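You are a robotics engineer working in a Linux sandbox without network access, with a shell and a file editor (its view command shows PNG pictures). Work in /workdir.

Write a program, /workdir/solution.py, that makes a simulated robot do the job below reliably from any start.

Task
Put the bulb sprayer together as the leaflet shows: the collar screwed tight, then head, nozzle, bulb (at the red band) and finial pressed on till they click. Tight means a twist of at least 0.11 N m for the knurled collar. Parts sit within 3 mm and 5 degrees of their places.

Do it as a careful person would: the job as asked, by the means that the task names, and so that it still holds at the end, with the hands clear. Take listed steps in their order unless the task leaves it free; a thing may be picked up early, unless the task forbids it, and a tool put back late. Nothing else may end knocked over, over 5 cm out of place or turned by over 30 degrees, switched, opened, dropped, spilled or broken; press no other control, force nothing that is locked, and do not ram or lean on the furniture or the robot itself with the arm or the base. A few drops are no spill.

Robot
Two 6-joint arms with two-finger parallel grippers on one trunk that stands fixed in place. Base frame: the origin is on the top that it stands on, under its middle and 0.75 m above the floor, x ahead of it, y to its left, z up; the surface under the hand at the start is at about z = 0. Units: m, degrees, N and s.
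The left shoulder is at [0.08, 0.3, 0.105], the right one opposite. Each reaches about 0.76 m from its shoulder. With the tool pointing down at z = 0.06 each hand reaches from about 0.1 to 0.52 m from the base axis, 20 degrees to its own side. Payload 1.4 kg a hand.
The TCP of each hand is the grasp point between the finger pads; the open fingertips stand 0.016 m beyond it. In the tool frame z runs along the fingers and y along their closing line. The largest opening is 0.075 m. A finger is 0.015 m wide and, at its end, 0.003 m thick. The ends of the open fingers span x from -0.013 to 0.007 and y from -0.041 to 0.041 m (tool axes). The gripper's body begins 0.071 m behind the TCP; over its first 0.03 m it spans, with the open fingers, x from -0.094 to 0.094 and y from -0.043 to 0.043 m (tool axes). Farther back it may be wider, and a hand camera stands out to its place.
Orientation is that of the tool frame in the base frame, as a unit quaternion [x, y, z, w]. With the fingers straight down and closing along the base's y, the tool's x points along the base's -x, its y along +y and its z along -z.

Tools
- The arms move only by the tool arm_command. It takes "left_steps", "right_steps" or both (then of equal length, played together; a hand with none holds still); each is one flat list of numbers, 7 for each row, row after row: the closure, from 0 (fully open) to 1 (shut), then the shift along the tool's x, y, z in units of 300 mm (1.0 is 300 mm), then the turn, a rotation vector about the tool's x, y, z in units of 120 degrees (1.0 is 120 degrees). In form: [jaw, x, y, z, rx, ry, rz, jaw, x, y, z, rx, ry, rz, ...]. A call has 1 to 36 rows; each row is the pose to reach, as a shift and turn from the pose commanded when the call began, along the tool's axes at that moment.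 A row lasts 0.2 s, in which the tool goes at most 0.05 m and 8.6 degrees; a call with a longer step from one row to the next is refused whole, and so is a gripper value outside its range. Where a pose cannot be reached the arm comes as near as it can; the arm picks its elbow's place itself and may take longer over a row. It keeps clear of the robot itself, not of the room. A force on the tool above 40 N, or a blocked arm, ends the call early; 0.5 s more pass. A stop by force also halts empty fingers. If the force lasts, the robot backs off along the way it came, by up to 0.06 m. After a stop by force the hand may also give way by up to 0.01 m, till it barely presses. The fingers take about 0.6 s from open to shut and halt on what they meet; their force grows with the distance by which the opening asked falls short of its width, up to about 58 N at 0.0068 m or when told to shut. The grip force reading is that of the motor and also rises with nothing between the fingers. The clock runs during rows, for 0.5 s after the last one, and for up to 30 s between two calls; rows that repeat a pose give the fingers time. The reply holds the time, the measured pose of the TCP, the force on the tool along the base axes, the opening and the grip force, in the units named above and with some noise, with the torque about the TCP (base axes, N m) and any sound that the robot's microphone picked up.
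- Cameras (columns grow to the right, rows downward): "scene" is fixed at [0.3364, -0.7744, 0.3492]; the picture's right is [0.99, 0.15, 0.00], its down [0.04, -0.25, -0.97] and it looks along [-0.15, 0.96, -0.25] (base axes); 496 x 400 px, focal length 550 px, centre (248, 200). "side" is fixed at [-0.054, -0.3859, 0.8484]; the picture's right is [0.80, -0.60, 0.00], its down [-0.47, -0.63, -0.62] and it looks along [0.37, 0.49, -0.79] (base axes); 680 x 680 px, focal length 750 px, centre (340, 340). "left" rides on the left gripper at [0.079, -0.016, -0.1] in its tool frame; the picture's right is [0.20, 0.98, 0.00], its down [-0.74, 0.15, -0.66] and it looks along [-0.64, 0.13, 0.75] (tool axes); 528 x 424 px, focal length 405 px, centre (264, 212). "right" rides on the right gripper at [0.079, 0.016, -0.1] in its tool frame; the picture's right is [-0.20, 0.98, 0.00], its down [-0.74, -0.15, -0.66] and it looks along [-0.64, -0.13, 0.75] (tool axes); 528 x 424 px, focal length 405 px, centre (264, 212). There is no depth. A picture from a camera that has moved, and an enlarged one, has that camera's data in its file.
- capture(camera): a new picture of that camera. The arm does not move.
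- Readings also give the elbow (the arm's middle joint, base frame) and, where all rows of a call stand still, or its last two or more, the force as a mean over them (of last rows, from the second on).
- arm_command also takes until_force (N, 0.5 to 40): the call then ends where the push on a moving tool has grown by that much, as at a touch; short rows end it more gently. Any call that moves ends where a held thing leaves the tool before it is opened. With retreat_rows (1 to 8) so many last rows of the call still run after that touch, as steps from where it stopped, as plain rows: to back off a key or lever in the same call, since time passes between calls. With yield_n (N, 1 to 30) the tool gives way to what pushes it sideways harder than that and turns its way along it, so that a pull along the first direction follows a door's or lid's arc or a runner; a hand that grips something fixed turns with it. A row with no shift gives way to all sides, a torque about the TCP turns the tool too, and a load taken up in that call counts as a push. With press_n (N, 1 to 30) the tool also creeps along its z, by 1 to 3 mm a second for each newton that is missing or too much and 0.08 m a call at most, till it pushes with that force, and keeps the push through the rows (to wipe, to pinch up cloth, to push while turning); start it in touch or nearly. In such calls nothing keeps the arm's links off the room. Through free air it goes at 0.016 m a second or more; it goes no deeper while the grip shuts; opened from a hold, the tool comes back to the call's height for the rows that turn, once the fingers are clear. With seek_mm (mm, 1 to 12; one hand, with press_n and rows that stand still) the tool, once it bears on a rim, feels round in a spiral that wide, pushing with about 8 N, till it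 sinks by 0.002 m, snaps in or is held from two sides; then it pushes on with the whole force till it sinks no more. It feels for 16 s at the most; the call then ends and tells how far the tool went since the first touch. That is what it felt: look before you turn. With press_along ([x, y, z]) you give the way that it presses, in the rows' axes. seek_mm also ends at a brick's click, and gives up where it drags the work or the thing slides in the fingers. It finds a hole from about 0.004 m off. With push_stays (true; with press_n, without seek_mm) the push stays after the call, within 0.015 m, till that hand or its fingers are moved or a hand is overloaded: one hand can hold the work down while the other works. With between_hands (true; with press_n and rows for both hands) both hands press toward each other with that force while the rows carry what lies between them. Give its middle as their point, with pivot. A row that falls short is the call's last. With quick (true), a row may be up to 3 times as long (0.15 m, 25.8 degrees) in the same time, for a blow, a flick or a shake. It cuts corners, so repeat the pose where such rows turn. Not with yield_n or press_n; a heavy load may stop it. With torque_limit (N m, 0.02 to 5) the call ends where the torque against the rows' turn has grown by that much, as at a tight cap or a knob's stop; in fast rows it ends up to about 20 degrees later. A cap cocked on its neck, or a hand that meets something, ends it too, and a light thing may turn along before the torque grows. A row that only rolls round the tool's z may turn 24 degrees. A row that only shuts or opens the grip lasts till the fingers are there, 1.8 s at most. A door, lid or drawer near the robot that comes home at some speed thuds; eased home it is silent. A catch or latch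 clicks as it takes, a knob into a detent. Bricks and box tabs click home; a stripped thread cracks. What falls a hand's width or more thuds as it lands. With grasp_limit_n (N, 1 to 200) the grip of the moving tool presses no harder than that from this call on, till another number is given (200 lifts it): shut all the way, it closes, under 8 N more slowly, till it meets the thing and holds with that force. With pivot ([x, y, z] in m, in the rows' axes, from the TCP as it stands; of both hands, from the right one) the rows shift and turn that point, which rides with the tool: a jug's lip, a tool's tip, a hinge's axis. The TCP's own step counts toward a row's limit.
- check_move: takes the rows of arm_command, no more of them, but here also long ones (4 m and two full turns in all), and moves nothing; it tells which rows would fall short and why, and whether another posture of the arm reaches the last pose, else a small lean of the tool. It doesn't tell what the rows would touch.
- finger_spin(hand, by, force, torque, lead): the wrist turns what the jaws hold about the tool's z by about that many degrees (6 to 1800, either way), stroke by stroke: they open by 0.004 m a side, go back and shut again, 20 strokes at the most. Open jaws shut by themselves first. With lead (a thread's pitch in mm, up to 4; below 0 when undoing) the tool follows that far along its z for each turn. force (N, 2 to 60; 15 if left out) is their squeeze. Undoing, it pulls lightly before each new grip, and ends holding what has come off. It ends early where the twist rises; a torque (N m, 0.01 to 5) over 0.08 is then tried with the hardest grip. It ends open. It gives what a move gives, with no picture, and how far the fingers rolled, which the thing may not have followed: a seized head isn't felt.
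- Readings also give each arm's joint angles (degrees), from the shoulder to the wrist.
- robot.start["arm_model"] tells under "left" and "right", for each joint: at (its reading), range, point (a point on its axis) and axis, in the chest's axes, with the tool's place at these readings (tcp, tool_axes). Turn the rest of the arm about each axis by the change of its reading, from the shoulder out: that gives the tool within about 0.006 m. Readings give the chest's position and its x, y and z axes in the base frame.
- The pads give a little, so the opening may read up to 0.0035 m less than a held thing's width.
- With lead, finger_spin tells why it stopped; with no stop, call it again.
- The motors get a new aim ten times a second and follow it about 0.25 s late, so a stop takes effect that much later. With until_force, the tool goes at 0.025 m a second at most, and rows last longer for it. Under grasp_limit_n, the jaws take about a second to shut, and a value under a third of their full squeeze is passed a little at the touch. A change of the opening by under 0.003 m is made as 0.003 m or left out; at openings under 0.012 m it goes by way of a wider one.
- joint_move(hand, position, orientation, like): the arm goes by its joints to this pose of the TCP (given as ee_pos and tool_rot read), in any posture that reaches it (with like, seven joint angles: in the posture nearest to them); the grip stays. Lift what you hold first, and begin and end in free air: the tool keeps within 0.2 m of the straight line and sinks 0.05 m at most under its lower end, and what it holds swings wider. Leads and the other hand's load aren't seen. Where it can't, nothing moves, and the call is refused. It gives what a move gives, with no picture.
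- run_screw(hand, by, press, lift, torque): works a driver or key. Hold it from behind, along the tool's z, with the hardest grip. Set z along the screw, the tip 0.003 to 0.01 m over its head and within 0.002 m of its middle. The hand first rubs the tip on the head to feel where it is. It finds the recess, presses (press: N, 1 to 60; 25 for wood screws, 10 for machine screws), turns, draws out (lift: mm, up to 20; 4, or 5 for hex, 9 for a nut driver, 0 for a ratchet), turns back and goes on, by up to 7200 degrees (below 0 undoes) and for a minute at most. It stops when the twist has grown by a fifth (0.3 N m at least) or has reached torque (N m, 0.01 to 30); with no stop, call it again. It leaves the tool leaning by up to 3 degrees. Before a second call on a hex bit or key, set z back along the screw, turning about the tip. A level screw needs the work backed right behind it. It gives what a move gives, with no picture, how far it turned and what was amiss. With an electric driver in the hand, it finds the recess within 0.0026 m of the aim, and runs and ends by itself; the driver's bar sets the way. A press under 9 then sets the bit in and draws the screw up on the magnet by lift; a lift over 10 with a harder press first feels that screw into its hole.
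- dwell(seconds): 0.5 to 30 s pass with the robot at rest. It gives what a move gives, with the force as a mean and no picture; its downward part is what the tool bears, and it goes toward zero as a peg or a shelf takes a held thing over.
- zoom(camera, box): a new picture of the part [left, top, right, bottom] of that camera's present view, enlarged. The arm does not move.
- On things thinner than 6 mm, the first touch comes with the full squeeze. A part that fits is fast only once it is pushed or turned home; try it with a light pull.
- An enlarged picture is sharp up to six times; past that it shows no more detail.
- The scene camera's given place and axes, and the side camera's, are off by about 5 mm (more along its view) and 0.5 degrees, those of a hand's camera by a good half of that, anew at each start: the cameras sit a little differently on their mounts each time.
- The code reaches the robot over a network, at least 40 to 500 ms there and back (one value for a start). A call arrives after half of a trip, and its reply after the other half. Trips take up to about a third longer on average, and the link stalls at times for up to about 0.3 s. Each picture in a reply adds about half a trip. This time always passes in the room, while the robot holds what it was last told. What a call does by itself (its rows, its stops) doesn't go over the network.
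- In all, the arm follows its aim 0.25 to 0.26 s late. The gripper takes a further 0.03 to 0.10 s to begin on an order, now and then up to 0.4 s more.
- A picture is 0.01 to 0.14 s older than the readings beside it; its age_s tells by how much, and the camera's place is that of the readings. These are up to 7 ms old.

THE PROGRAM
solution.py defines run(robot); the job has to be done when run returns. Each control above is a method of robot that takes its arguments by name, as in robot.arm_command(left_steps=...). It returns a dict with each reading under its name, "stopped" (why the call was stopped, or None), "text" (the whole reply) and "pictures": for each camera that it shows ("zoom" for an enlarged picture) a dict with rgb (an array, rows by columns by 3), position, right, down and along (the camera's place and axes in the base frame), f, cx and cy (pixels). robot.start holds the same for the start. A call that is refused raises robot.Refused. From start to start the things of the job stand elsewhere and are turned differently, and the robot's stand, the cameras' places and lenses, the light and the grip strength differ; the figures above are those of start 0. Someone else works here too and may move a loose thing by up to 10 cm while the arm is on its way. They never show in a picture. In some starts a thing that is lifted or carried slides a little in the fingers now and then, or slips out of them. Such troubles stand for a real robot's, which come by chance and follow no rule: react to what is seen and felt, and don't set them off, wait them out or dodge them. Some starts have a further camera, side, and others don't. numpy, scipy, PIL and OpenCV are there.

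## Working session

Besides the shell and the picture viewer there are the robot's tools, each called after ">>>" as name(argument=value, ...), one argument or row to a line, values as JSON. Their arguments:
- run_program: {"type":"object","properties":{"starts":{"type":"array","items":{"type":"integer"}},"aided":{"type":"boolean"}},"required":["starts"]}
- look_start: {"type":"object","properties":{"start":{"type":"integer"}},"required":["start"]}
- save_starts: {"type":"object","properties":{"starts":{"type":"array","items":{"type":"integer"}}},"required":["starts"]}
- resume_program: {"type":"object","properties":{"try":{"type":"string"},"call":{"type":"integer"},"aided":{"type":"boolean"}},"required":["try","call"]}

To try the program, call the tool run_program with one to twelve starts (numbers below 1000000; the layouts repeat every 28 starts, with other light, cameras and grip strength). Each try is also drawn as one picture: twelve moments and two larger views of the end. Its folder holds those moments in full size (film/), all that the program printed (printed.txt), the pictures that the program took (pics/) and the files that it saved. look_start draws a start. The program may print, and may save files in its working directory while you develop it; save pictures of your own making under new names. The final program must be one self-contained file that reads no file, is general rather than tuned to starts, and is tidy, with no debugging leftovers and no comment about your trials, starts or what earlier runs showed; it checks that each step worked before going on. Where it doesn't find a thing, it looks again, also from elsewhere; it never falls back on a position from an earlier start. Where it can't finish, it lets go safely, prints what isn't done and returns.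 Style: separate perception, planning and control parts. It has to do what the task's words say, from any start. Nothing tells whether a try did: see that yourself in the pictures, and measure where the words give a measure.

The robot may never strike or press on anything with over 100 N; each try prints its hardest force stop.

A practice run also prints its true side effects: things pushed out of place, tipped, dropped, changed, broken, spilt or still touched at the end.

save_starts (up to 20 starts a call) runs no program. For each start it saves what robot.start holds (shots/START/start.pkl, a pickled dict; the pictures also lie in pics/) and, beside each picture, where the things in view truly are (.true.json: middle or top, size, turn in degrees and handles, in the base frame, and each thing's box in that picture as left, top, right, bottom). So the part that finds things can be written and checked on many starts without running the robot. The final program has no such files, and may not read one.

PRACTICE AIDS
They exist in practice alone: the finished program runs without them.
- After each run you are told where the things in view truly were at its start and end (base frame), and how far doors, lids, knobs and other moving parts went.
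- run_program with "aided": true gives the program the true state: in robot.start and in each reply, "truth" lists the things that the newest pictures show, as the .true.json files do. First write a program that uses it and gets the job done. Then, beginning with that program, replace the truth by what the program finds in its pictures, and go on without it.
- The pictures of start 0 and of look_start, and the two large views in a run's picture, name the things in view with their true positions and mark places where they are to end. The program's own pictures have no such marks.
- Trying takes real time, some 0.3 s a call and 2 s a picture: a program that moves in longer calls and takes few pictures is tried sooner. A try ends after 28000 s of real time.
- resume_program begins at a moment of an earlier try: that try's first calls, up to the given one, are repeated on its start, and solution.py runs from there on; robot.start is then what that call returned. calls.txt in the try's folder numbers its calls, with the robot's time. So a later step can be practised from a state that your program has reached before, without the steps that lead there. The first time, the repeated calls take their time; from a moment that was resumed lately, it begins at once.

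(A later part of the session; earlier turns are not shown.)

```bash
cd /workdir; cat src/h_job.py
```

```text
# ======================================================================================
# The job
# ======================================================================================

STATION = np.array([0.24, 0.02])
COLLAR_HEIGHT, COLLAR_WIDTH = SEATS["collar"][2, 3] + 17 * MM, GRIPS["collar"][0].width
CORNERS = np.array(list(itertools.product((-1, 1), repeat=3)))
TABLE = np.stack(np.meshgrid(np.arange(0.02, 0.44, 0.03), np.arange(-0.33, 0.4, 0.03), [0.015]), -1).reshape(-1, 3)
TABLE = TABLE[cdist(TABLE[:, :2], [[0, 0], BASE["left"][:2], BASE["right"][:2]]).min(1) > 0.08]
# How near to its seat a part has to be held before it may be let go to drop there; the others are pressed till they click.
DROPS = {"ring": 5 * MM, "tube": 3 * MM, "collar": 7 * MM}
SURE, ATTEMPTS = 0.56, 6


class Job:
    def __init__(self, robot):
        self.calibration, self.scene = Calibration(), Scene()
        self.rig = Rig(robot, self.calibration, self.scene)
        self.planner = Planner(self.scene, self.calibration, robot.start["pictures"])
        self.doubted, self.widths = set(), {}
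        self.station, self.askew, self.turned = None, np.eye(4), 0.0

    # ---- moving about

    def go(self, hand, goal, floor=0.0):
        """Takes a hand to a pose by a clear route, the other hand giving way if it has to."""
        route = self.planner.route(hand, goal, self.rig.gap(hand), floor)
        if route is None and self.scene.holder("flacon") != OTHER[hand] and self.park(OTHER[hand]):
            route = self.planner.route(hand, goal, self.rig.gap(hand), floor)
        if route is None:
            raise Failed(f"no clear route for the {hand} hand")
        self.travel(hand, route)

    def travel(self, hand, route):
        stopped = self.rig.follow(hand, route)
        if stopped:
            raise Failed(f"the {hand} hand stopped on its way: {stopped}")

    def park(self, hand):
        """Takes a hand up and out of the way. Returns whether it moved."""
        goal = self.planner.parking(hand)
        route = self.planner.route(hand, goal, self.rig.gap(hand)) if norm((goal - self.rig.tool(hand))[:3, 3]) > 0.03 else None
        if route is not None:
            self.travel(hand, route)
        return route is not None

    def open(self, hand, gap=FULL_GAP):
        """Opens a hand, first taking it where there is room for that."""
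        if abs(self.rig.gap(hand) - gap) > 3 * MM:
            if self.planner.room(hand).clearance(self.rig.tool(hand), gap)[0] < 3 * MM:
                self.park(hand)
            self.rig.jaws(hand, gap)

    # ---- looking

    def scan(self, hand, points, wanted, count):
        """Pictures of the wanted points from a few places, well above whatever may stand about."""
        for each in (hand, OTHER[hand]):
            self.park(each)
        self.open(hand)
        views = []
        for tool in self.planner.survey(hand, points, wanted, count, 0.11):
            route = self.planner.route(hand, tool, FULL_GAP, 0.1)
            if route is not None:
                self.travel(hand, route)
                views.append(self.rig.look(hand))
        return views

    def survey(self):
        """Looks the whole table over, learns the arms' errors and finds the board and the parts."""
        scene, views = self.scene, []
        for hand in HANDS:
            wanted = ramp(TABLE[:, 1] * SIDE[hand], -0.16, -0.06) * (0.3 + ramp(TABLE[:, 0], 0.08, 0.14))
            own = self.scan(hand, TABLE, wanted, 8)
            for view in own:
                self.calibration.add(view)
            self.calibration.learn_mount(own)
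            views += own
        if not self.calibration.solve():
            raise Failed("the board is not in sight")
        scene.board = self.calibration.board_pose()
        scene.poses.update({name: scene.board @ T for name, T in STOWED.items()})
        self.rig.update()
        for view in views:
            view.pose = self.calibration.camera(view.state)
            view.grippers[0] = self.calibration.tool(view.state), view.state.gap
        self.note("views", views)
        for name in ("flacon", "head", "collar", "finial", "ring"):
            self.locate(name, views)

    def locate(self, name, views=()):
        """Finds a resting part. Till it is sure, it looks closer at the likeliest place, round the last known one, or everywhere."""
        scene, views = self.scene, list(views)
        last = scene.poses.get(name)
        hints = [last] * (last is not None and name != "flacon") + ([scene.seat(name)] if name in SEATS and last is not None else [])
        visited = []
        for _ in range(7):
            finder = Finder(views, scene.board)
            rating, T = finder.find(name, scene.members(name), scene.solids([name]), hints) if views else (0.0, None)
            self.note("locate", name, rating, T, views)
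            fresh = T is not None and not any(norm(T[:2, 3] - place) < 0.02 for place in visited)
            if rating > (SURE if fresh else SURE - 0.1):
                scene.poses[name] = T
                self.doubted.discard(name)
                return
            if fresh and rating > 0.35:
                visited.append(T[:2, 3])
                points, count = apply(T, SHAPES[name].centre) + CORNERS * [0.025, 0.025, 0.005], 3
            elif last is not None and not views:
                points, count = TABLE[np.argsort(norm(TABLE[:, :2] - last[:2, 3]))[:50]], 4
            else:
                points, count = TABLE, 5
            free = [hand for hand in HANDS if hand not in scene.held]
            for hand in free if len(points) == len(TABLE) else [max(free, key=lambda h: SIDE[h] * points[:, 1].mean())]:
                views += self.scan(hand, points, (0.01 + ramp(points[:, 1] * SIDE[hand], -0.16, -0.06)) / (0.3 + finder.shown(points)), count)
        raise Failed(f"the {name} can't be found")

    def around(self, name, room):
        T = self.scene.poses[name]
        hull = np.vstack([apply(T @ place, shape.hull[::4]) for shape, place in self.scene.members(name)])
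        return (hull[:, None] + CORNERS * room).reshape(-1, 3)

    def recheck(self, name, hand):
        """Has a hand's camera confirm where a resting part is."""
        view = self.rig.look(hand, self.around(name, 8 * MM))
        view.slack = FIRM
        T = self.scene.poses[name]
        upright = abs(T[2, 2]) > 0.995
        body = Body(self.scene.members(name), T, information([4 * MM, 4 * MM, 0.6 * MM], [0.3, 0.3, 3] if upright else [2, 2, 10]), 7 * MM)
        fit_bodies([view], [body], self.scene.solids([name]))
        if body.support < 0.3 or body.colour < 0.35:
            raise Lost(name)
        self.scene.poses[name] = body.pose

    def measure(self, hand, name):
        """Looks with both cameras at a held part and at what it goes on. The part may have slid in the jaws."""
        scene, tool = self.scene, self.rig.tool(hand)
        part, base = scene.mating(hand, name)
        points = np.vstack([base.centre + CORNERS * 17 * MM, apply(part.pose, Z * 10 * MM) + CORNERS * 15 * MM])
        own, other = (self.rig.look(h, points) for h in (hand, OTHER[hand]))
        own.slack, read, other.pose = FIRM, other.pose, self.askew @ other.pose
        part, base = fit_pair([own, other], [part, base], scene.solids([name, "flacon"]), tool @ pose(Z * 9 * MM))
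        for thing, body in (("flacon", base), (name, part)):
            if body.support < 0.28 or body.colour < 0.3:
                raise Lost(thing)
        self.askew = other.pose @ inverse(read)
        scene.held[hand] = name, inverse(tool) @ part.pose
        scene.poses.update({name: part.pose, "flacon": base.pose})
        if scene.holder("flacon"):
            scene.held[OTHER[hand]] = "flacon", inverse(self.rig.tool(OTHER[hand])) @ base.pose

    # ---- taking and laying down

    def take(self, name, pick):
        hand, scene, rig = pick.hand, self.scene, self.rig
        self.park(OTHER[hand])
        way = Z if pick.from_above else -(scene.poses[name] @ pick.grasp)[:3, 2]
        before = shifted(scene.skewed(name, pick.skew) @ pick.grasp, way * STANDOFF)
        self.open(hand, FULL_GAP if self.planner.room(hand).clearance(before, FULL_GAP)[0] > 8 * MM else pick.width + 2 * JAW_ROOM)
        self.go(hand, before)
        self.recheck(name, hand)
        scene.poses[name] = scene.skewed(name, pick.skew)
        tool = scene.poses[name] @ pick.grasp
        rig.closure[hand] = 1 - (pick.width + 2 * JAW_ROOM) / FULL_GAP
        rig.straight(hand, shifted(tool, way * 0.025))
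        rig.straight(hand, shifted(tool, way * 5 * MM), until_force=9)
        for higher in (0, 1.3 * MM, 2.6 * MM):
            rig.steer(hand, shifted(tool, way * higher), tool[:3, 3], way, 1.1 * MM, 0.9 * MM, 5)
            rig.jaws(hand, 0)
            spare = rig.gap(hand) - pick.width
            if abs(spare) < 4.5 * MM:
                break
            rig.jaws(hand, max(pick.width, rig.gap(hand)) + 2 * JAW_ROOM)
            if spare < 0 or higher > 2 * MM or name not in STOWED:
                raise Lost(name)
        in_hand = inverse(rig.tool(hand)) @ scene.poses[name]
        across = inverse(pick.grasp)[1, :3]
        in_hand = twisted(in_hand, np.r_[0, 0, 0, np.cross(in_hand[:3, :3] @ across, Y)], apply(in_hand, pick.grasp[:3, 3]))
        scene.held[hand] = name, shifted(in_hand, -Y * apply(in_hand, pick.grasp[:3, 3])[1])
        self.widths[hand] = rig.gap(hand)
        rig.update()

    def release(self, hand):
        self.rig.jaws(hand, self.rig.gap(hand) + 2 * JAW_ROOM)
        if self.scene.held.pop(hand, [None])[0] == "flacon":
            self.scene.stand_flacon()

    def lay(self, hand, goal):
        name, in_hand = self.scene.held[hand]
        tool = goal @ inverse(in_hand)
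        self.go(hand, shifted(tool, Z * 6 * MM))
        self.rig.straight(hand, shifted(tool, -Z * 1.5 * MM), until_force=8)
        self.release(hand)
        self.scene.poses[name] = shifted(goal, (self.scene.poses[name] - goal)[:3, 3] * [1, 1, 0])

    def fetch(self, name):
        """Takes a part so that it can be put on, laying it down anew on the way if need be. Returns the hand."""
        for _ in range(4):
            pick, axis = self.planner.fetch(name), self.scene.poses[name][:3, 2]
            self.take(name, pick)
            if name == "tube" and axis[2] > 0.9:
                self.travel(pick.hand, line_between(self.rig.tool(pick.hand), shifted(self.rig.tool(pick.hand), axis * (TRAVEL[name] + HOVER))))
            if pick.lay is None:
                return pick.hand
            self.lay(pick.hand, pick.lay)
        raise Failed(f"the {name} does not come to lie as needed")

    def place_flacon(self):
        """Stands the flacon where both hands can work on it."""
        scene, planner = self.scene, self.planner
        F = scene.poses["flacon"]
        if self.station is not None and norm(F[:2, 3] - self.station) < 0.04:
            return
        for hand, (name, _) in list(scene.held.items()):
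            self.lay(hand, planner.laying(hand))
        spots = planner.free_spots("flacon", STATION, 2, 0.02)
        if norm(spots[0][:2] - F[:2, 3]) > 0.03:
            pick = planner.move("flacon", [(3 * k, pose(spot, F[:3, :3])) for k, spot in enumerate(spots)])
            self.take("flacon", pick)
            self.lay(pick.hand, pick.lay)
        self.station = scene.poses["flacon"][:2, 3].copy()

    # ---- putting parts on

    def present(self, hand, name):
        """Brings a held part before its seat, with the other hand watching it or holding the sprayer against it."""
        other, planner = OTHER[hand], self.planner
        if name in BRACES:
            seated, pick = planner.bracing(hand, name)
            on_flacon = inverse(self.scene.poses["flacon"]) @ seated
            self.take("flacon", pick)
            seated = self.scene.poses["flacon"] @ on_flacon
        else:
            seated, lookouts = planner.watching(hand, name)
        self.go(hand, shifted(seated, self.scene.seat(name)[:3, 2] * (TRAVEL[name] + HOVER)))
        self.askew = np.eye(4)
        if name in BRACES:
            return
        self.open(other)
        routes = (planner.route(other, tool, FULL_GAP) for tool in lookouts)
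        route = next((route for route in routes if route is not None), None)
        if route is None:
            raise Failed(f"the {other} hand has no view of the {name}'s seat")
        self.travel(other, route)

    def line_up(self, hand, name, short):
        """Steers a held part, by what both cameras see, till it is in line with its seat and `short` of it."""
        scene = self.scene
        for _ in range(4):
            seat = scene.seat(name)
            self.rig.steer(hand, scene.aimed(hand, name, short), apply(seat, Z * short), seat[:3, 2], 0.5 * MM, 2.5 * MM)
            self.measure(hand, name)
            if norm(scene.short_of_seat(name)[:2]) < 0.7 * MM and scene.slant(name) < 2:
                return

    def slide(self, hand, name, way):
        """Moves a held part toward its seat (or, below 0, away from it), till it has gone that far or meets something."""
        self.rig.straight(hand, shifted(self.rig.tool(hand), -self.scene.seat(name)[:3, 2] * way), step=5 * MM, until_force=8)

    def press_home(self, hand, name, force, clicks):
        """Presses a part on. Returns whether it clicked or, failing that, holds against a light pull."""
        scene, rig = self.scene, self.rig
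        if rig.clicks == clicks:
            rig.push(hand, -scene.seat(name)[:3, 2], scene.poses[name][:3, 3], force, scene.holder("flacon"))
        if rig.clicks > clicks:
            return True
        before = rig.tool(hand)
        self.slide(hand, name, -6 * MM)
        self.measure(hand, name)
        fast = norm(scene.short_of_seat(name)) < 2 * MM and scene.slant(name) < 4
        if fast:
            rig.straight(hand, before, until_force=8)
        return fast

    def put_on(self, hand, name):
        """Guides a part that is before its seat on to it, and lets go."""
        scene, clicks, short = self.scene, self.rig.clicks, TRAVEL[name] + 2.5 * MM
        self.measure(hand, name)
        for force in (30, 33, 36):
            self.line_up(hand, name, short)
            self.note("lined", name)
            self.slide(hand, name, scene.short_of_seat(name)[2] + 0.5 * MM)
            self.measure(hand, name)
            self.note("entered", name)
            off = scene.short_of_seat(name)
            if name in DROPS:
                done = off[2] < DROPS[name] and norm(off[:2]) < 2.5 * MM
            else:
                done = (off[2] < TRAVEL[name] - 2.5 * MM or norm(off[:2]) < 1.2 * MM) and self.press_home(hand, name, force, clicks)
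            if done:
                self.release(hand)
                if scene.holder("flacon"):
                    self.release(OTHER[hand])
                scene.mount(name)
                return
            short = min(scene.short_of_seat(name)[2] + 3 * MM, TRAVEL[name] + 2.5 * MM)
        raise Failed(f"the {name} does not go on")

    def fit(self, name):
        if name in DROPS and not self.scene.holder(name) and norm(self.scene.short_of_seat(name)) < DROPS[name]:
            return self.scene.mount(name)
        self.place_flacon()
        if name in BRACES and not self.scene.holder(name):
            self.face_front()
        hand = self.scene.holder(name) or self.fetch(name)
        self.present(hand, name)
        self.put_on(hand, name)

    # ---- turning

    def grip_collar(self, hand, tools):
        """Grips the collar at the first of some upright poses about its axis. Returns them as the hand now stands."""
        rig, opening = self.rig, COLLAR_WIDTH + 2 * JAW_ROOM
        self.park(OTHER[hand])
        there = norm((tools[0] - rig.tool(hand))[:3, 3]) < 0.012 and rig.tool(hand)[2, 2] < -0.99 and abs(rig.gap(hand) - opening) < 5 * MM
        if not there or "head" in self.scene.fitted:
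            self.open(hand)
            self.go(hand, shifted(tools[0], Z * 0.03))
            before = self.scene.poses["flacon"].copy()
            self.recheck("flacon", hand)
            tools = shifted(tools, (self.scene.poses["flacon"] - before)[:3, 3] * [1, 1, 0])
            rig.closure[hand] = 1 - opening / FULL_GAP
            rig.straight(hand, shifted(tools[0], Z * 4 * MM), until_force=9)
        else:
            self.travel(hand, self.planner.swivel(hand, shifted(tools[0], Z * 4 * MM)))
        rig.steer(hand, tools[0], tools[0, :3, 3], Z, 1 * MM, 2.5 * MM, 3)
        rig.jaws(hand, 0)
        if abs(rig.gap(hand) - COLLAR_WIDTH) > 4.5 * MM:
            self.release(hand)
            raise Lost("flacon")
        return shifted(tools, (rig.tool(hand) - tools[0])[:3, 3] * [0.5, 0.5, 1])

    def tighten(self, name):
        """Screws the collar down stroke by stroke, bearing on it so that the mat holds the flacon.
        It is tight when, near the thread's end, the torque stops the hand twice."""
        rig, planner, stops = self.rig, self.planner, 0
        yaws = np.arange(360, -360, -7.5)
        hand = max(HANDS, key=lambda h: len(planner.stroke(h, COLLAR_HEIGHT, COLLAR_WIDTH, yaws))
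                   - 50 * norm((rig.tool(h) - self.scene.poses["flacon"])[:3, 3]))
        for _ in range(9):
            tools = self.grip_collar(hand, planner.stroke(hand, COLLAR_HEIGHT, COLLAR_WIDTH, yaws)[:34])
            roll = rig.states[hand].q[5]
            try:
                stopped = rig.screw(hand, tools[:8] if stops else tools, 24, 0.2)
            finally:
                self.turned += abs(rig.states[hand].q[5] - roll)
                self.release(hand)
            stops += stopped and self.turned > 500
            self.note("turned", self.turned, stops)
            if stops >= 2 or stops and self.turned > 1000:
                return
        raise Failed(f"the {name} does not come tight")

    def face_front(self):
        """Turns the sprayer by its collar till the head's red end faces the robot."""
        for _ in range(4):
            F = self.scene.poses["flacon"]
            wanted, yaw = turn_to_front(F), FRONT - turn_to_front(F)
            if abs(wanted) < FRONT_TOLERANCE:
                return
            options = []
            for hand, across in itertools.product(HANDS, (0, 180)):
                tools = self.planner.stroke(hand, COLLAR_HEIGHT, COLLAR_WIDTH, yaw + across + np.linspace(0, wanted, 2 + int(abs(wanted) / 8)))
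                if len(tools) > 1 and abs(tools[0, :3, 0] @ F[:3, 0]) > 0.9999:
                    options.append((len(tools), hand, tools))
            if not options:
                raise Failed("no hand can turn the sprayer")
            _, hand, tools = max(options, key=lambda option: option[0])
            tools = self.grip_collar(hand, tools)
            self.scene.held[hand] = "flacon", inverse(self.rig.tool(hand)) @ pose(self.scene.poses["flacon"][:3, 3], F[:3, :3])
            self.widths[hand] = self.rig.gap(hand)
            self.travel(hand, tools)
            self.release(hand)

    # ---- mishaps

    def regroup(self, keep):
        """Brings the hands and what is known back into order after a mishap. A part that is held well may be kept."""
        scene, rig = self.scene, self.rig
        for hand in sorted(scene.held, key=lambda h: scene.held[h][0] == "flacon"):
            name = scene.held[hand][0]
            rig.stay(hand, 2)
            if abs(rig.gap(hand) - self.widths[hand]) > 2.5 * MM:
                self.doubted.add(name)
            if rig.gap(hand) < 2 * MM or name == "flacon" and scene.poses[name][2, 3] < BOARD_TOP + 5 * MM:
                self.release(hand)
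            elif name != "flacon" and norm(scene.short_of_seat(name)[:2]) < 6 * MM and scene.short_of_seat(name)[2] < TRAVEL[name] + 4 * MM:
                self.slide(hand, name, scene.short_of_seat(name)[2] - TRAVEL[name] - HOVER)
        for hand, (name, _) in list(scene.held.items()):
            if not keep or name in self.doubted or name == "flacon":
                self.lay(hand, self.planner.laying(hand))
        for name in sorted(self.doubted & set(scene.poses), key=lambda name: name != "flacon"):
            self.locate(name)

    def persist(self, step, *arguments):
        """Does a step, and tries it anew after each mishap."""
        for attempt in range(ATTEMPTS):
            try:
                if attempt:
                    self.regroup(keep=attempt % 2)
                return step(*arguments)
            except Failed as failure:
                print(f"Mishap: {failure}.")
                self.note("mishap", failure)
                if isinstance(failure, Lost):
                    self.doubted.add(failure.name)
        raise Failed("it failed too often")

    def withdraw(self):
        """Lays down what is still held and takes both hands clear."""
        self.doubted.clear()
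        for step in [functools.partial(self.regroup, False)] * 2 + [functools.partial(self.park, hand) for hand in HANDS * 2]:
            try:
                step()
            except Failed as failure:
                print(f"Mishap while withdrawing: {failure}.")

    def note(self, *a):
        pass


STEPS = [("finding the parts", Job.survey), ("the ring", Job.fit, "ring"), ("the dip tube", Job.fit, "tube"), ("the collar", Job.fit, "collar"),
         ("tightening the collar", Job.tighten, "collar"), ("the head", Job.fit, "head"), ("the nozzle", Job.fit, "nozzle"),
         ("the bulb", Job.fit, "bulb"), ("the finial", Job.fit, "finial")]


def run(robot):
    job = Job(robot)
    for done, (_, step, *arguments) in enumerate(STEPS):
        try:
            job.persist(step, job, *arguments)
        except Failed:
            print("Not done: " + ", ".join(title for title, *_ in STEPS[done:]) + ".")
            break
    else:
        print("The sprayer is together.")
    job.withdraw()
```

```bash
cd /workdir; sed -n 288,345p src/f_plan.py; cat src/g_control.py
```

```text
            wanted = [c - 0.5 * MM + 0.3 * norm(tools[:, :3, 3] - T[:3, 3]) for c, T in zip(ends, (start, goal))]
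            return np.argmin(np.r_[room.clearance(tools, gap, load) > np.minimum(np.minimum(*wanted), margin), False])

        outs, ins = exits(start, ends[0]), exits(goal, ends[1])
        pairs = sorted(itertools.product(outs, ins), key=lambda pair: len(pair[0][1]) + len(pair[1][1]))
        corners = next(([a, b] for (a, _), (b, _) in pairs if free_part(line := self._sweep(hand, a, b)) == len(line)), None)
        corners = corners or self._search(hand, [q for q, _ in outs], [q for q, _ in ins], free_part)
        if corners is None:
            return None
        out, back = (next(line for q, line in side if q is corner) for side, corner in ((outs, corners[0]), (ins, corners[-1])))
        legs = [out[1:]] + [forward(hand, self._sweep(hand, a, b)) for a, b in zip(corners, corners[1:])]
        return np.vstack([np.vstack([leg, leg[-1:]]) for leg in legs] + [back[-2::-1]])

    @staticmethod
    def parking(hand):
        return forward(hand, np.array([-5, -25, 105, 55, 90, 0.0]))

    # ---- viewpoints

    def _lookouts(self, hand, targets, distances, elevations):
        """Random tool poses within reach from which a hand's camera has each target in its picture."""
        draw = functools.partial(self.random.uniform, size=len(targets))
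        R = turn(Z, draw(0, 360)) @ turn(Y, 90 + draw(*elevations)) @ turn(Z, draw(0, 360))
        cameras = pose(targets - R[:, :, 2] * draw(*distances)[:, None], R @ turn(X, draw(-16, 8)) @ turn(Y, draw(-20, 20)))
        tools = cameras @ inverse(self.calibration.mount[hand])
        return tools[self.margin(hand, tools) > 8]

    def eye(self, hand, tool):
        return self.scene.block(Eye(self.lenses[hand], tool @ self.calibration.mount[hand]), hand, tool)

    def shown(self, hand, tool, points, solids=()):
        """Which points a hand's camera would show."""
        eye = self.eye(hand, tool)
        seen = eye.shows(eye.project(points), 12)
        seen[seen] = ~hidden(eye, points[seen], solids)
        return seen

    def survey(self, hand, points, wanted, count, floor):
        """Viewpoints from which a hand sees most of the points; `wanted` weighs them and shrinks for those seen."""
        targets = points[self.random.choice(len(points), 4000, p=wanted / wanted.sum())]
        for distances, elevations in (((0.2, 0.34), (45, 90)), ((0.24, 0.45), (25, 90))):
            tools = self._lookouts(hand, targets, distances, elevations)
            tools = tools[self._alone(hand, floor=floor).clearance(tools, FULL_GAP) > 0.025][:120] if len(tools) else tools
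            if len(tools) >= 8 * count:
                break
        if len(tools) < count:
            return []
        cameras = tools @ self.calibration.mount[hand]
        worth = np.array([self.shown(hand, tool, points) for tool in tools]) * ramp(cdist(cameras[:, :3, 3], points), 0.55, 0.3)
        chosen = []
        for _ in range(count):
            best = np.argmax(worth @ wanted)
            chosen.append(tools[best])
            wanted *= 1 - 0.7 * worth[best]
            worth[best] = 0
        ordered = [self.scene.hands[hand][0]]
        while chosen:
            ordered.append(chosen.pop(np.argmin([np.abs(solve_joints(hand, T) - solve_joints(hand, ordered[-1])).max() for T in chosen])))


# ======================================================================================
# Control
# ======================================================================================

def read_joints(hand, reply):
    """An arm's joint angles, made finer by the tool pose that is read beside them."""
    q = np.delete(reply[f"{hand}_joint angles"], 2)
    read = pose(reply[f"{hand}_ee_pos"], Rotation.from_quat(reply[f"{hand}_tool_rot"]).as_matrix())
    J, frames = jacobian(hand, q)
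    weights = 1 / np.r_[[0.11 * MM] * 3, np.radians([0.06] * 3)]
    wanted = np.r_[twist_between(frames[-1], read, frames[-1][:3, 3]) * weights, np.zeros(6)]
    return q + np.degrees(np.linalg.lstsq(np.vstack([J * weights[:, None], np.eye(6) / np.radians(0.04)]), wanted, rcond=None)[0])


JOINT_STIFFNESS = np.array([150, 370, 350, 20, 15, 11.0])


def efforts(hand, q, force, lever):
    """The joints' torques with which a hand exerts a force at a lever from its TCP."""
    return jacobian(hand, q)[0].T @ np.r_[force, np.cross(lever, force)]


def yielding(hand, q, force, lever):
    """Degrees by which each joint gives way under those torques."""
    return np.degrees(efforts(hand, q, force, lever) / JOINT_STIFFNESS)


class Rig:
    """Sends moves to the robot, takes pictures and keeps the scene up with the readings."""

    ROWS = 36
    PLAY = 2.5 * MM

    def __init__(self, robot, calibration, scene):
        self.robot, self.calibration, self.scene = robot, calibration, scene
        self.closure = dict.fromkeys(HANDS, 0.0)
        self.ways = dict.fromkeys(HANDS, np.zeros(6))
        self.reply, self.states, self.clicks = robot.start, {}, 0
        self.update()

    def update(self):
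        for hand in HANDS:
            self.states[hand] = ArmState(hand, read_joints(hand, self.reply), self.ways[hand], self.reply[f"{hand}_finger_gap"])
            self.scene.put(hand, self.calibration.tool(self.states[hand]), self.states[hand].gap)

    def tool(self, hand):
        return self.scene.hands[hand][0]

    def gap(self, hand):
        return self.scene.hands[hand][1]

    def call(self, control, **arguments):
        try:
            self.reply = getattr(self.robot, control)(**arguments)
        except self.robot.Refused as refusal:
            raise Failed(f"{control} was refused: {refusal}") from None
        self._listen(self.reply)
        self.update()
        return self.reply

    def _listen(self, reply):
        self.clicks += any("click" in line or "snap" in line for line in reply["text"].split("\n") if line.startswith("heard"))
        return reply

    def _rows(self, hand, joints):
        """Rows that lead from the first of these commanded joint angles through the others."""
        for step in np.diff(joints, axis=0):
            self.ways[hand] = np.clip(self.ways[hand] + step / 0.15, -1, 1)
        tools = forward(hand, joints)
        steps = inverse(tools[0]) @ tools[1:]
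        turns = np.degrees(Rotation.from_matrix(steps[:, :3, :3]).as_rotvec())
        return np.column_stack([np.full(len(steps), self.closure[hand]), steps[:, :3, 3] / 0.3, turns / 120]).ravel().tolist()

    def send(self, joints, **options):
        """Plays joint angles for one hand or both. Returns why they stopped early, or None."""
        reply = self.call("arm_command", **{f"{hand}_steps": self._rows(hand, q) for hand, q in joints.items()}, **options)
        return reply["stopped"] or ("out of reach" if "out of reach" in reply["text"] else None)

    def _joints(self, hand, tools):
        joints = np.array([self.calibration.joints_for(hand, T) for T in (self.tool(hand), *tools)])
        if np.isnan(joints).any():
            raise Failed(f"the {hand} arm is too short for its move")
        return joints

    def follow(self, hand, tools, **options):
        """Takes a hand through true poses."""
        tools = np.vstack([line_between(a, b, 0.04, 7.7) for a, b in zip((self.tool(hand), *tools), tools)])
        joints = self._joints(hand, tools)
        for first in range(0, len(tools), self.ROWS):
            stopped = self.send({hand: joints[first:first + self.ROWS + 1]}, **options)
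            if stopped and (self.reply["stopped"] or norm((self.tool(hand) - tools[:first + self.ROWS][-1])[:3, 3]) > 0.015):
                return stopped
        return None

    def straight(self, hand, goal, step=0.02, **options):
        return self.follow(hand, line_between(self.tool(hand), goal, step), **options)

    def stay(self, hand, rows, **options):
        return self.follow(hand, [self.tool(hand)] * rows, **options)

    def steer(self, hand, goal, point, axis, within, short, steps=7):
        """Brings a hand toward a pose along an axis, in short steps that each mend the sideways error of a point that
        rides with it (given at the goal). Going one way only keeps the joints' friction as it will be further in."""
        off = twist_between(goal, self.tool(hand), point)
        if norm(off[:3]) > 9 * MM or norm(off[3:]) > np.radians(3) or off[:3] @ axis < -1 * MM:
            self.straight(hand, shifted(goal, axis * 4 * MM))
        for _ in range(steps):
            off = twist_between(goal, self.tool(hand), point)
            ahead, aside = off[:3] @ axis, off[:3] - axis * (off[:3] @ axis)
            if norm(aside) < within and -1.2 * MM < ahead < short:
                return
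            step = np.r_[-0.8 * aside - axis * np.clip(0.7 * ahead, -2 * MM, 2.5 * MM), -0.8 * off[3:]]
            self.follow(hand, [twisted(self.tool(hand), step, point + off[:3])])

    def force(self, hand):
        return np.array(self.reply.get(f"{hand}_mean force", self.reply[f"{hand}_ft_force"]))

    def _unload(self, commands):
        self.send({hand: np.linspace(command, self.states[hand].q, 5) for hand, command in commands.items()})

    def push(self, hand, way, point, most, brace=None):
        """Pushes ever harder along a line, up to a force or till a click is heard; a second hand may brace against it.
        The joints are soft, so each is commanded ahead by what it will yield, and what it still yields is mended."""
        ways = {hand: way, **({brace: -way} if brace else {})}
        first = {h: self.tool(h) for h in ways}
        commands = {h: self.states[h].q for h in ways}
        offs = dict.fromkeys(ways, np.zeros(6))
        force, idle, clicks = 0.0, self.force(hand) @ way, self.clicks
        for _ in range(18):
            more, goals = np.clip(most - force, 1.5, 3.5), {}
            for h, along in ways.items():
                q, lever = self.states[h].q, first[h][:3, 3] - point
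                shift = offs[h][:3] - way * (offs[h][:3] @ way) * (h == hand)
                mend = np.linalg.solve(jacobian(h, q)[0], np.r_[shift + np.cross(offs[h][3:], lever), offs[h][3:]])
                goals[h] = commands[h] + yielding(h, q, along * more, -lever) - np.clip(0.6 * np.degrees(mend), -3, 3)
            stopped = self.send({h: np.linspace(commands[h], goals[h], 3)[[0, 1, 2, 2, 2]] for h in ways})
            if stopped and stopped != "out of reach":
                raise Failed(f"the push was cut short: {stopped}")
            commands, force = goals, 0.5 * idle - self.force(hand) @ way
            for h, along in ways.items():
                self.states[h].load = -efforts(h, self.states[h].q, along * max(force - 2, 0), point - first[h][:3, 3])
                offs[h] = twist_between(first[h], self.calibration.tool(self.states[h]), point)
            strayed = any(norm(np.cross(off[:3], way)) > 6 * MM or norm(off[:3]) > 0.015 or norm(off[3:]) > np.radians(6) for off in offs.values())
            self.trace(force, offs.values(), commands)
            if self.clicks > clicks or force > most - 1 or strayed or stopped:
                break
        self._unload(commands)

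    def trace(self, *a):
        pass

    def screw(self, hand, tools, force, torque):
        """Turns a hand through poses while it bears down with a force. Returns whether the torque stopped it."""
        joints = self._joints(hand, shifted(tools, -Z * self.PLAY))
        joints[1:] += [yielding(hand, q, -Z * force, 0 * Z) for q in joints[1:]]
        stopped = self.send({hand: np.linspace(joints[0], joints[1], 4)})
        stopped = stopped or self.send({hand: joints[1:]}, torque_limit=torque)
        if not self.reply["stopped"]:
            self._unload({hand: self.states[hand].q + joints[-1] - self._joints(hand, tools[-1:])[-1]})
        if stopped and "torque" not in stopped:
            raise Failed(f"the turn was cut short: {stopped}")
        return bool(stopped)

    def jaws(self, hand, gap, **options):
        self.closure[hand] = float(np.clip(1 - gap / FULL_GAP, 0, 1))
        self.stay(hand, 1, **options)

    def look(self, hand, points=None):
        """A picture from a hand's camera, enlarged round the points if there are any."""
        state = self.states[hand]
        where = self.calibration.camera(state)
        if points is None:
            picture = self._listen(self.robot.capture(camera=hand))["pictures"][hand]
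        else:
            eye = Eye(self.robot.start["pictures"][hand], where)
            pixels = np.clip(eye.project(points), 0, eye.size)
            half = eye.size / 2 * np.clip((np.ptp(pixels, axis=0) / eye.size).max(), 1 / 6, 0.98)
            middle = np.clip((pixels.min(0) + pixels.max(0)) / 2, half, eye.size - half)
            box = np.r_[middle - half, middle + half].astype(int).tolist()
            picture = self._listen(self.robot.zoom(camera=hand, box=box))["pictures"]["zoom"]
        return self.scene.block(View(picture, where, state), hand, self.tool(hand))
```

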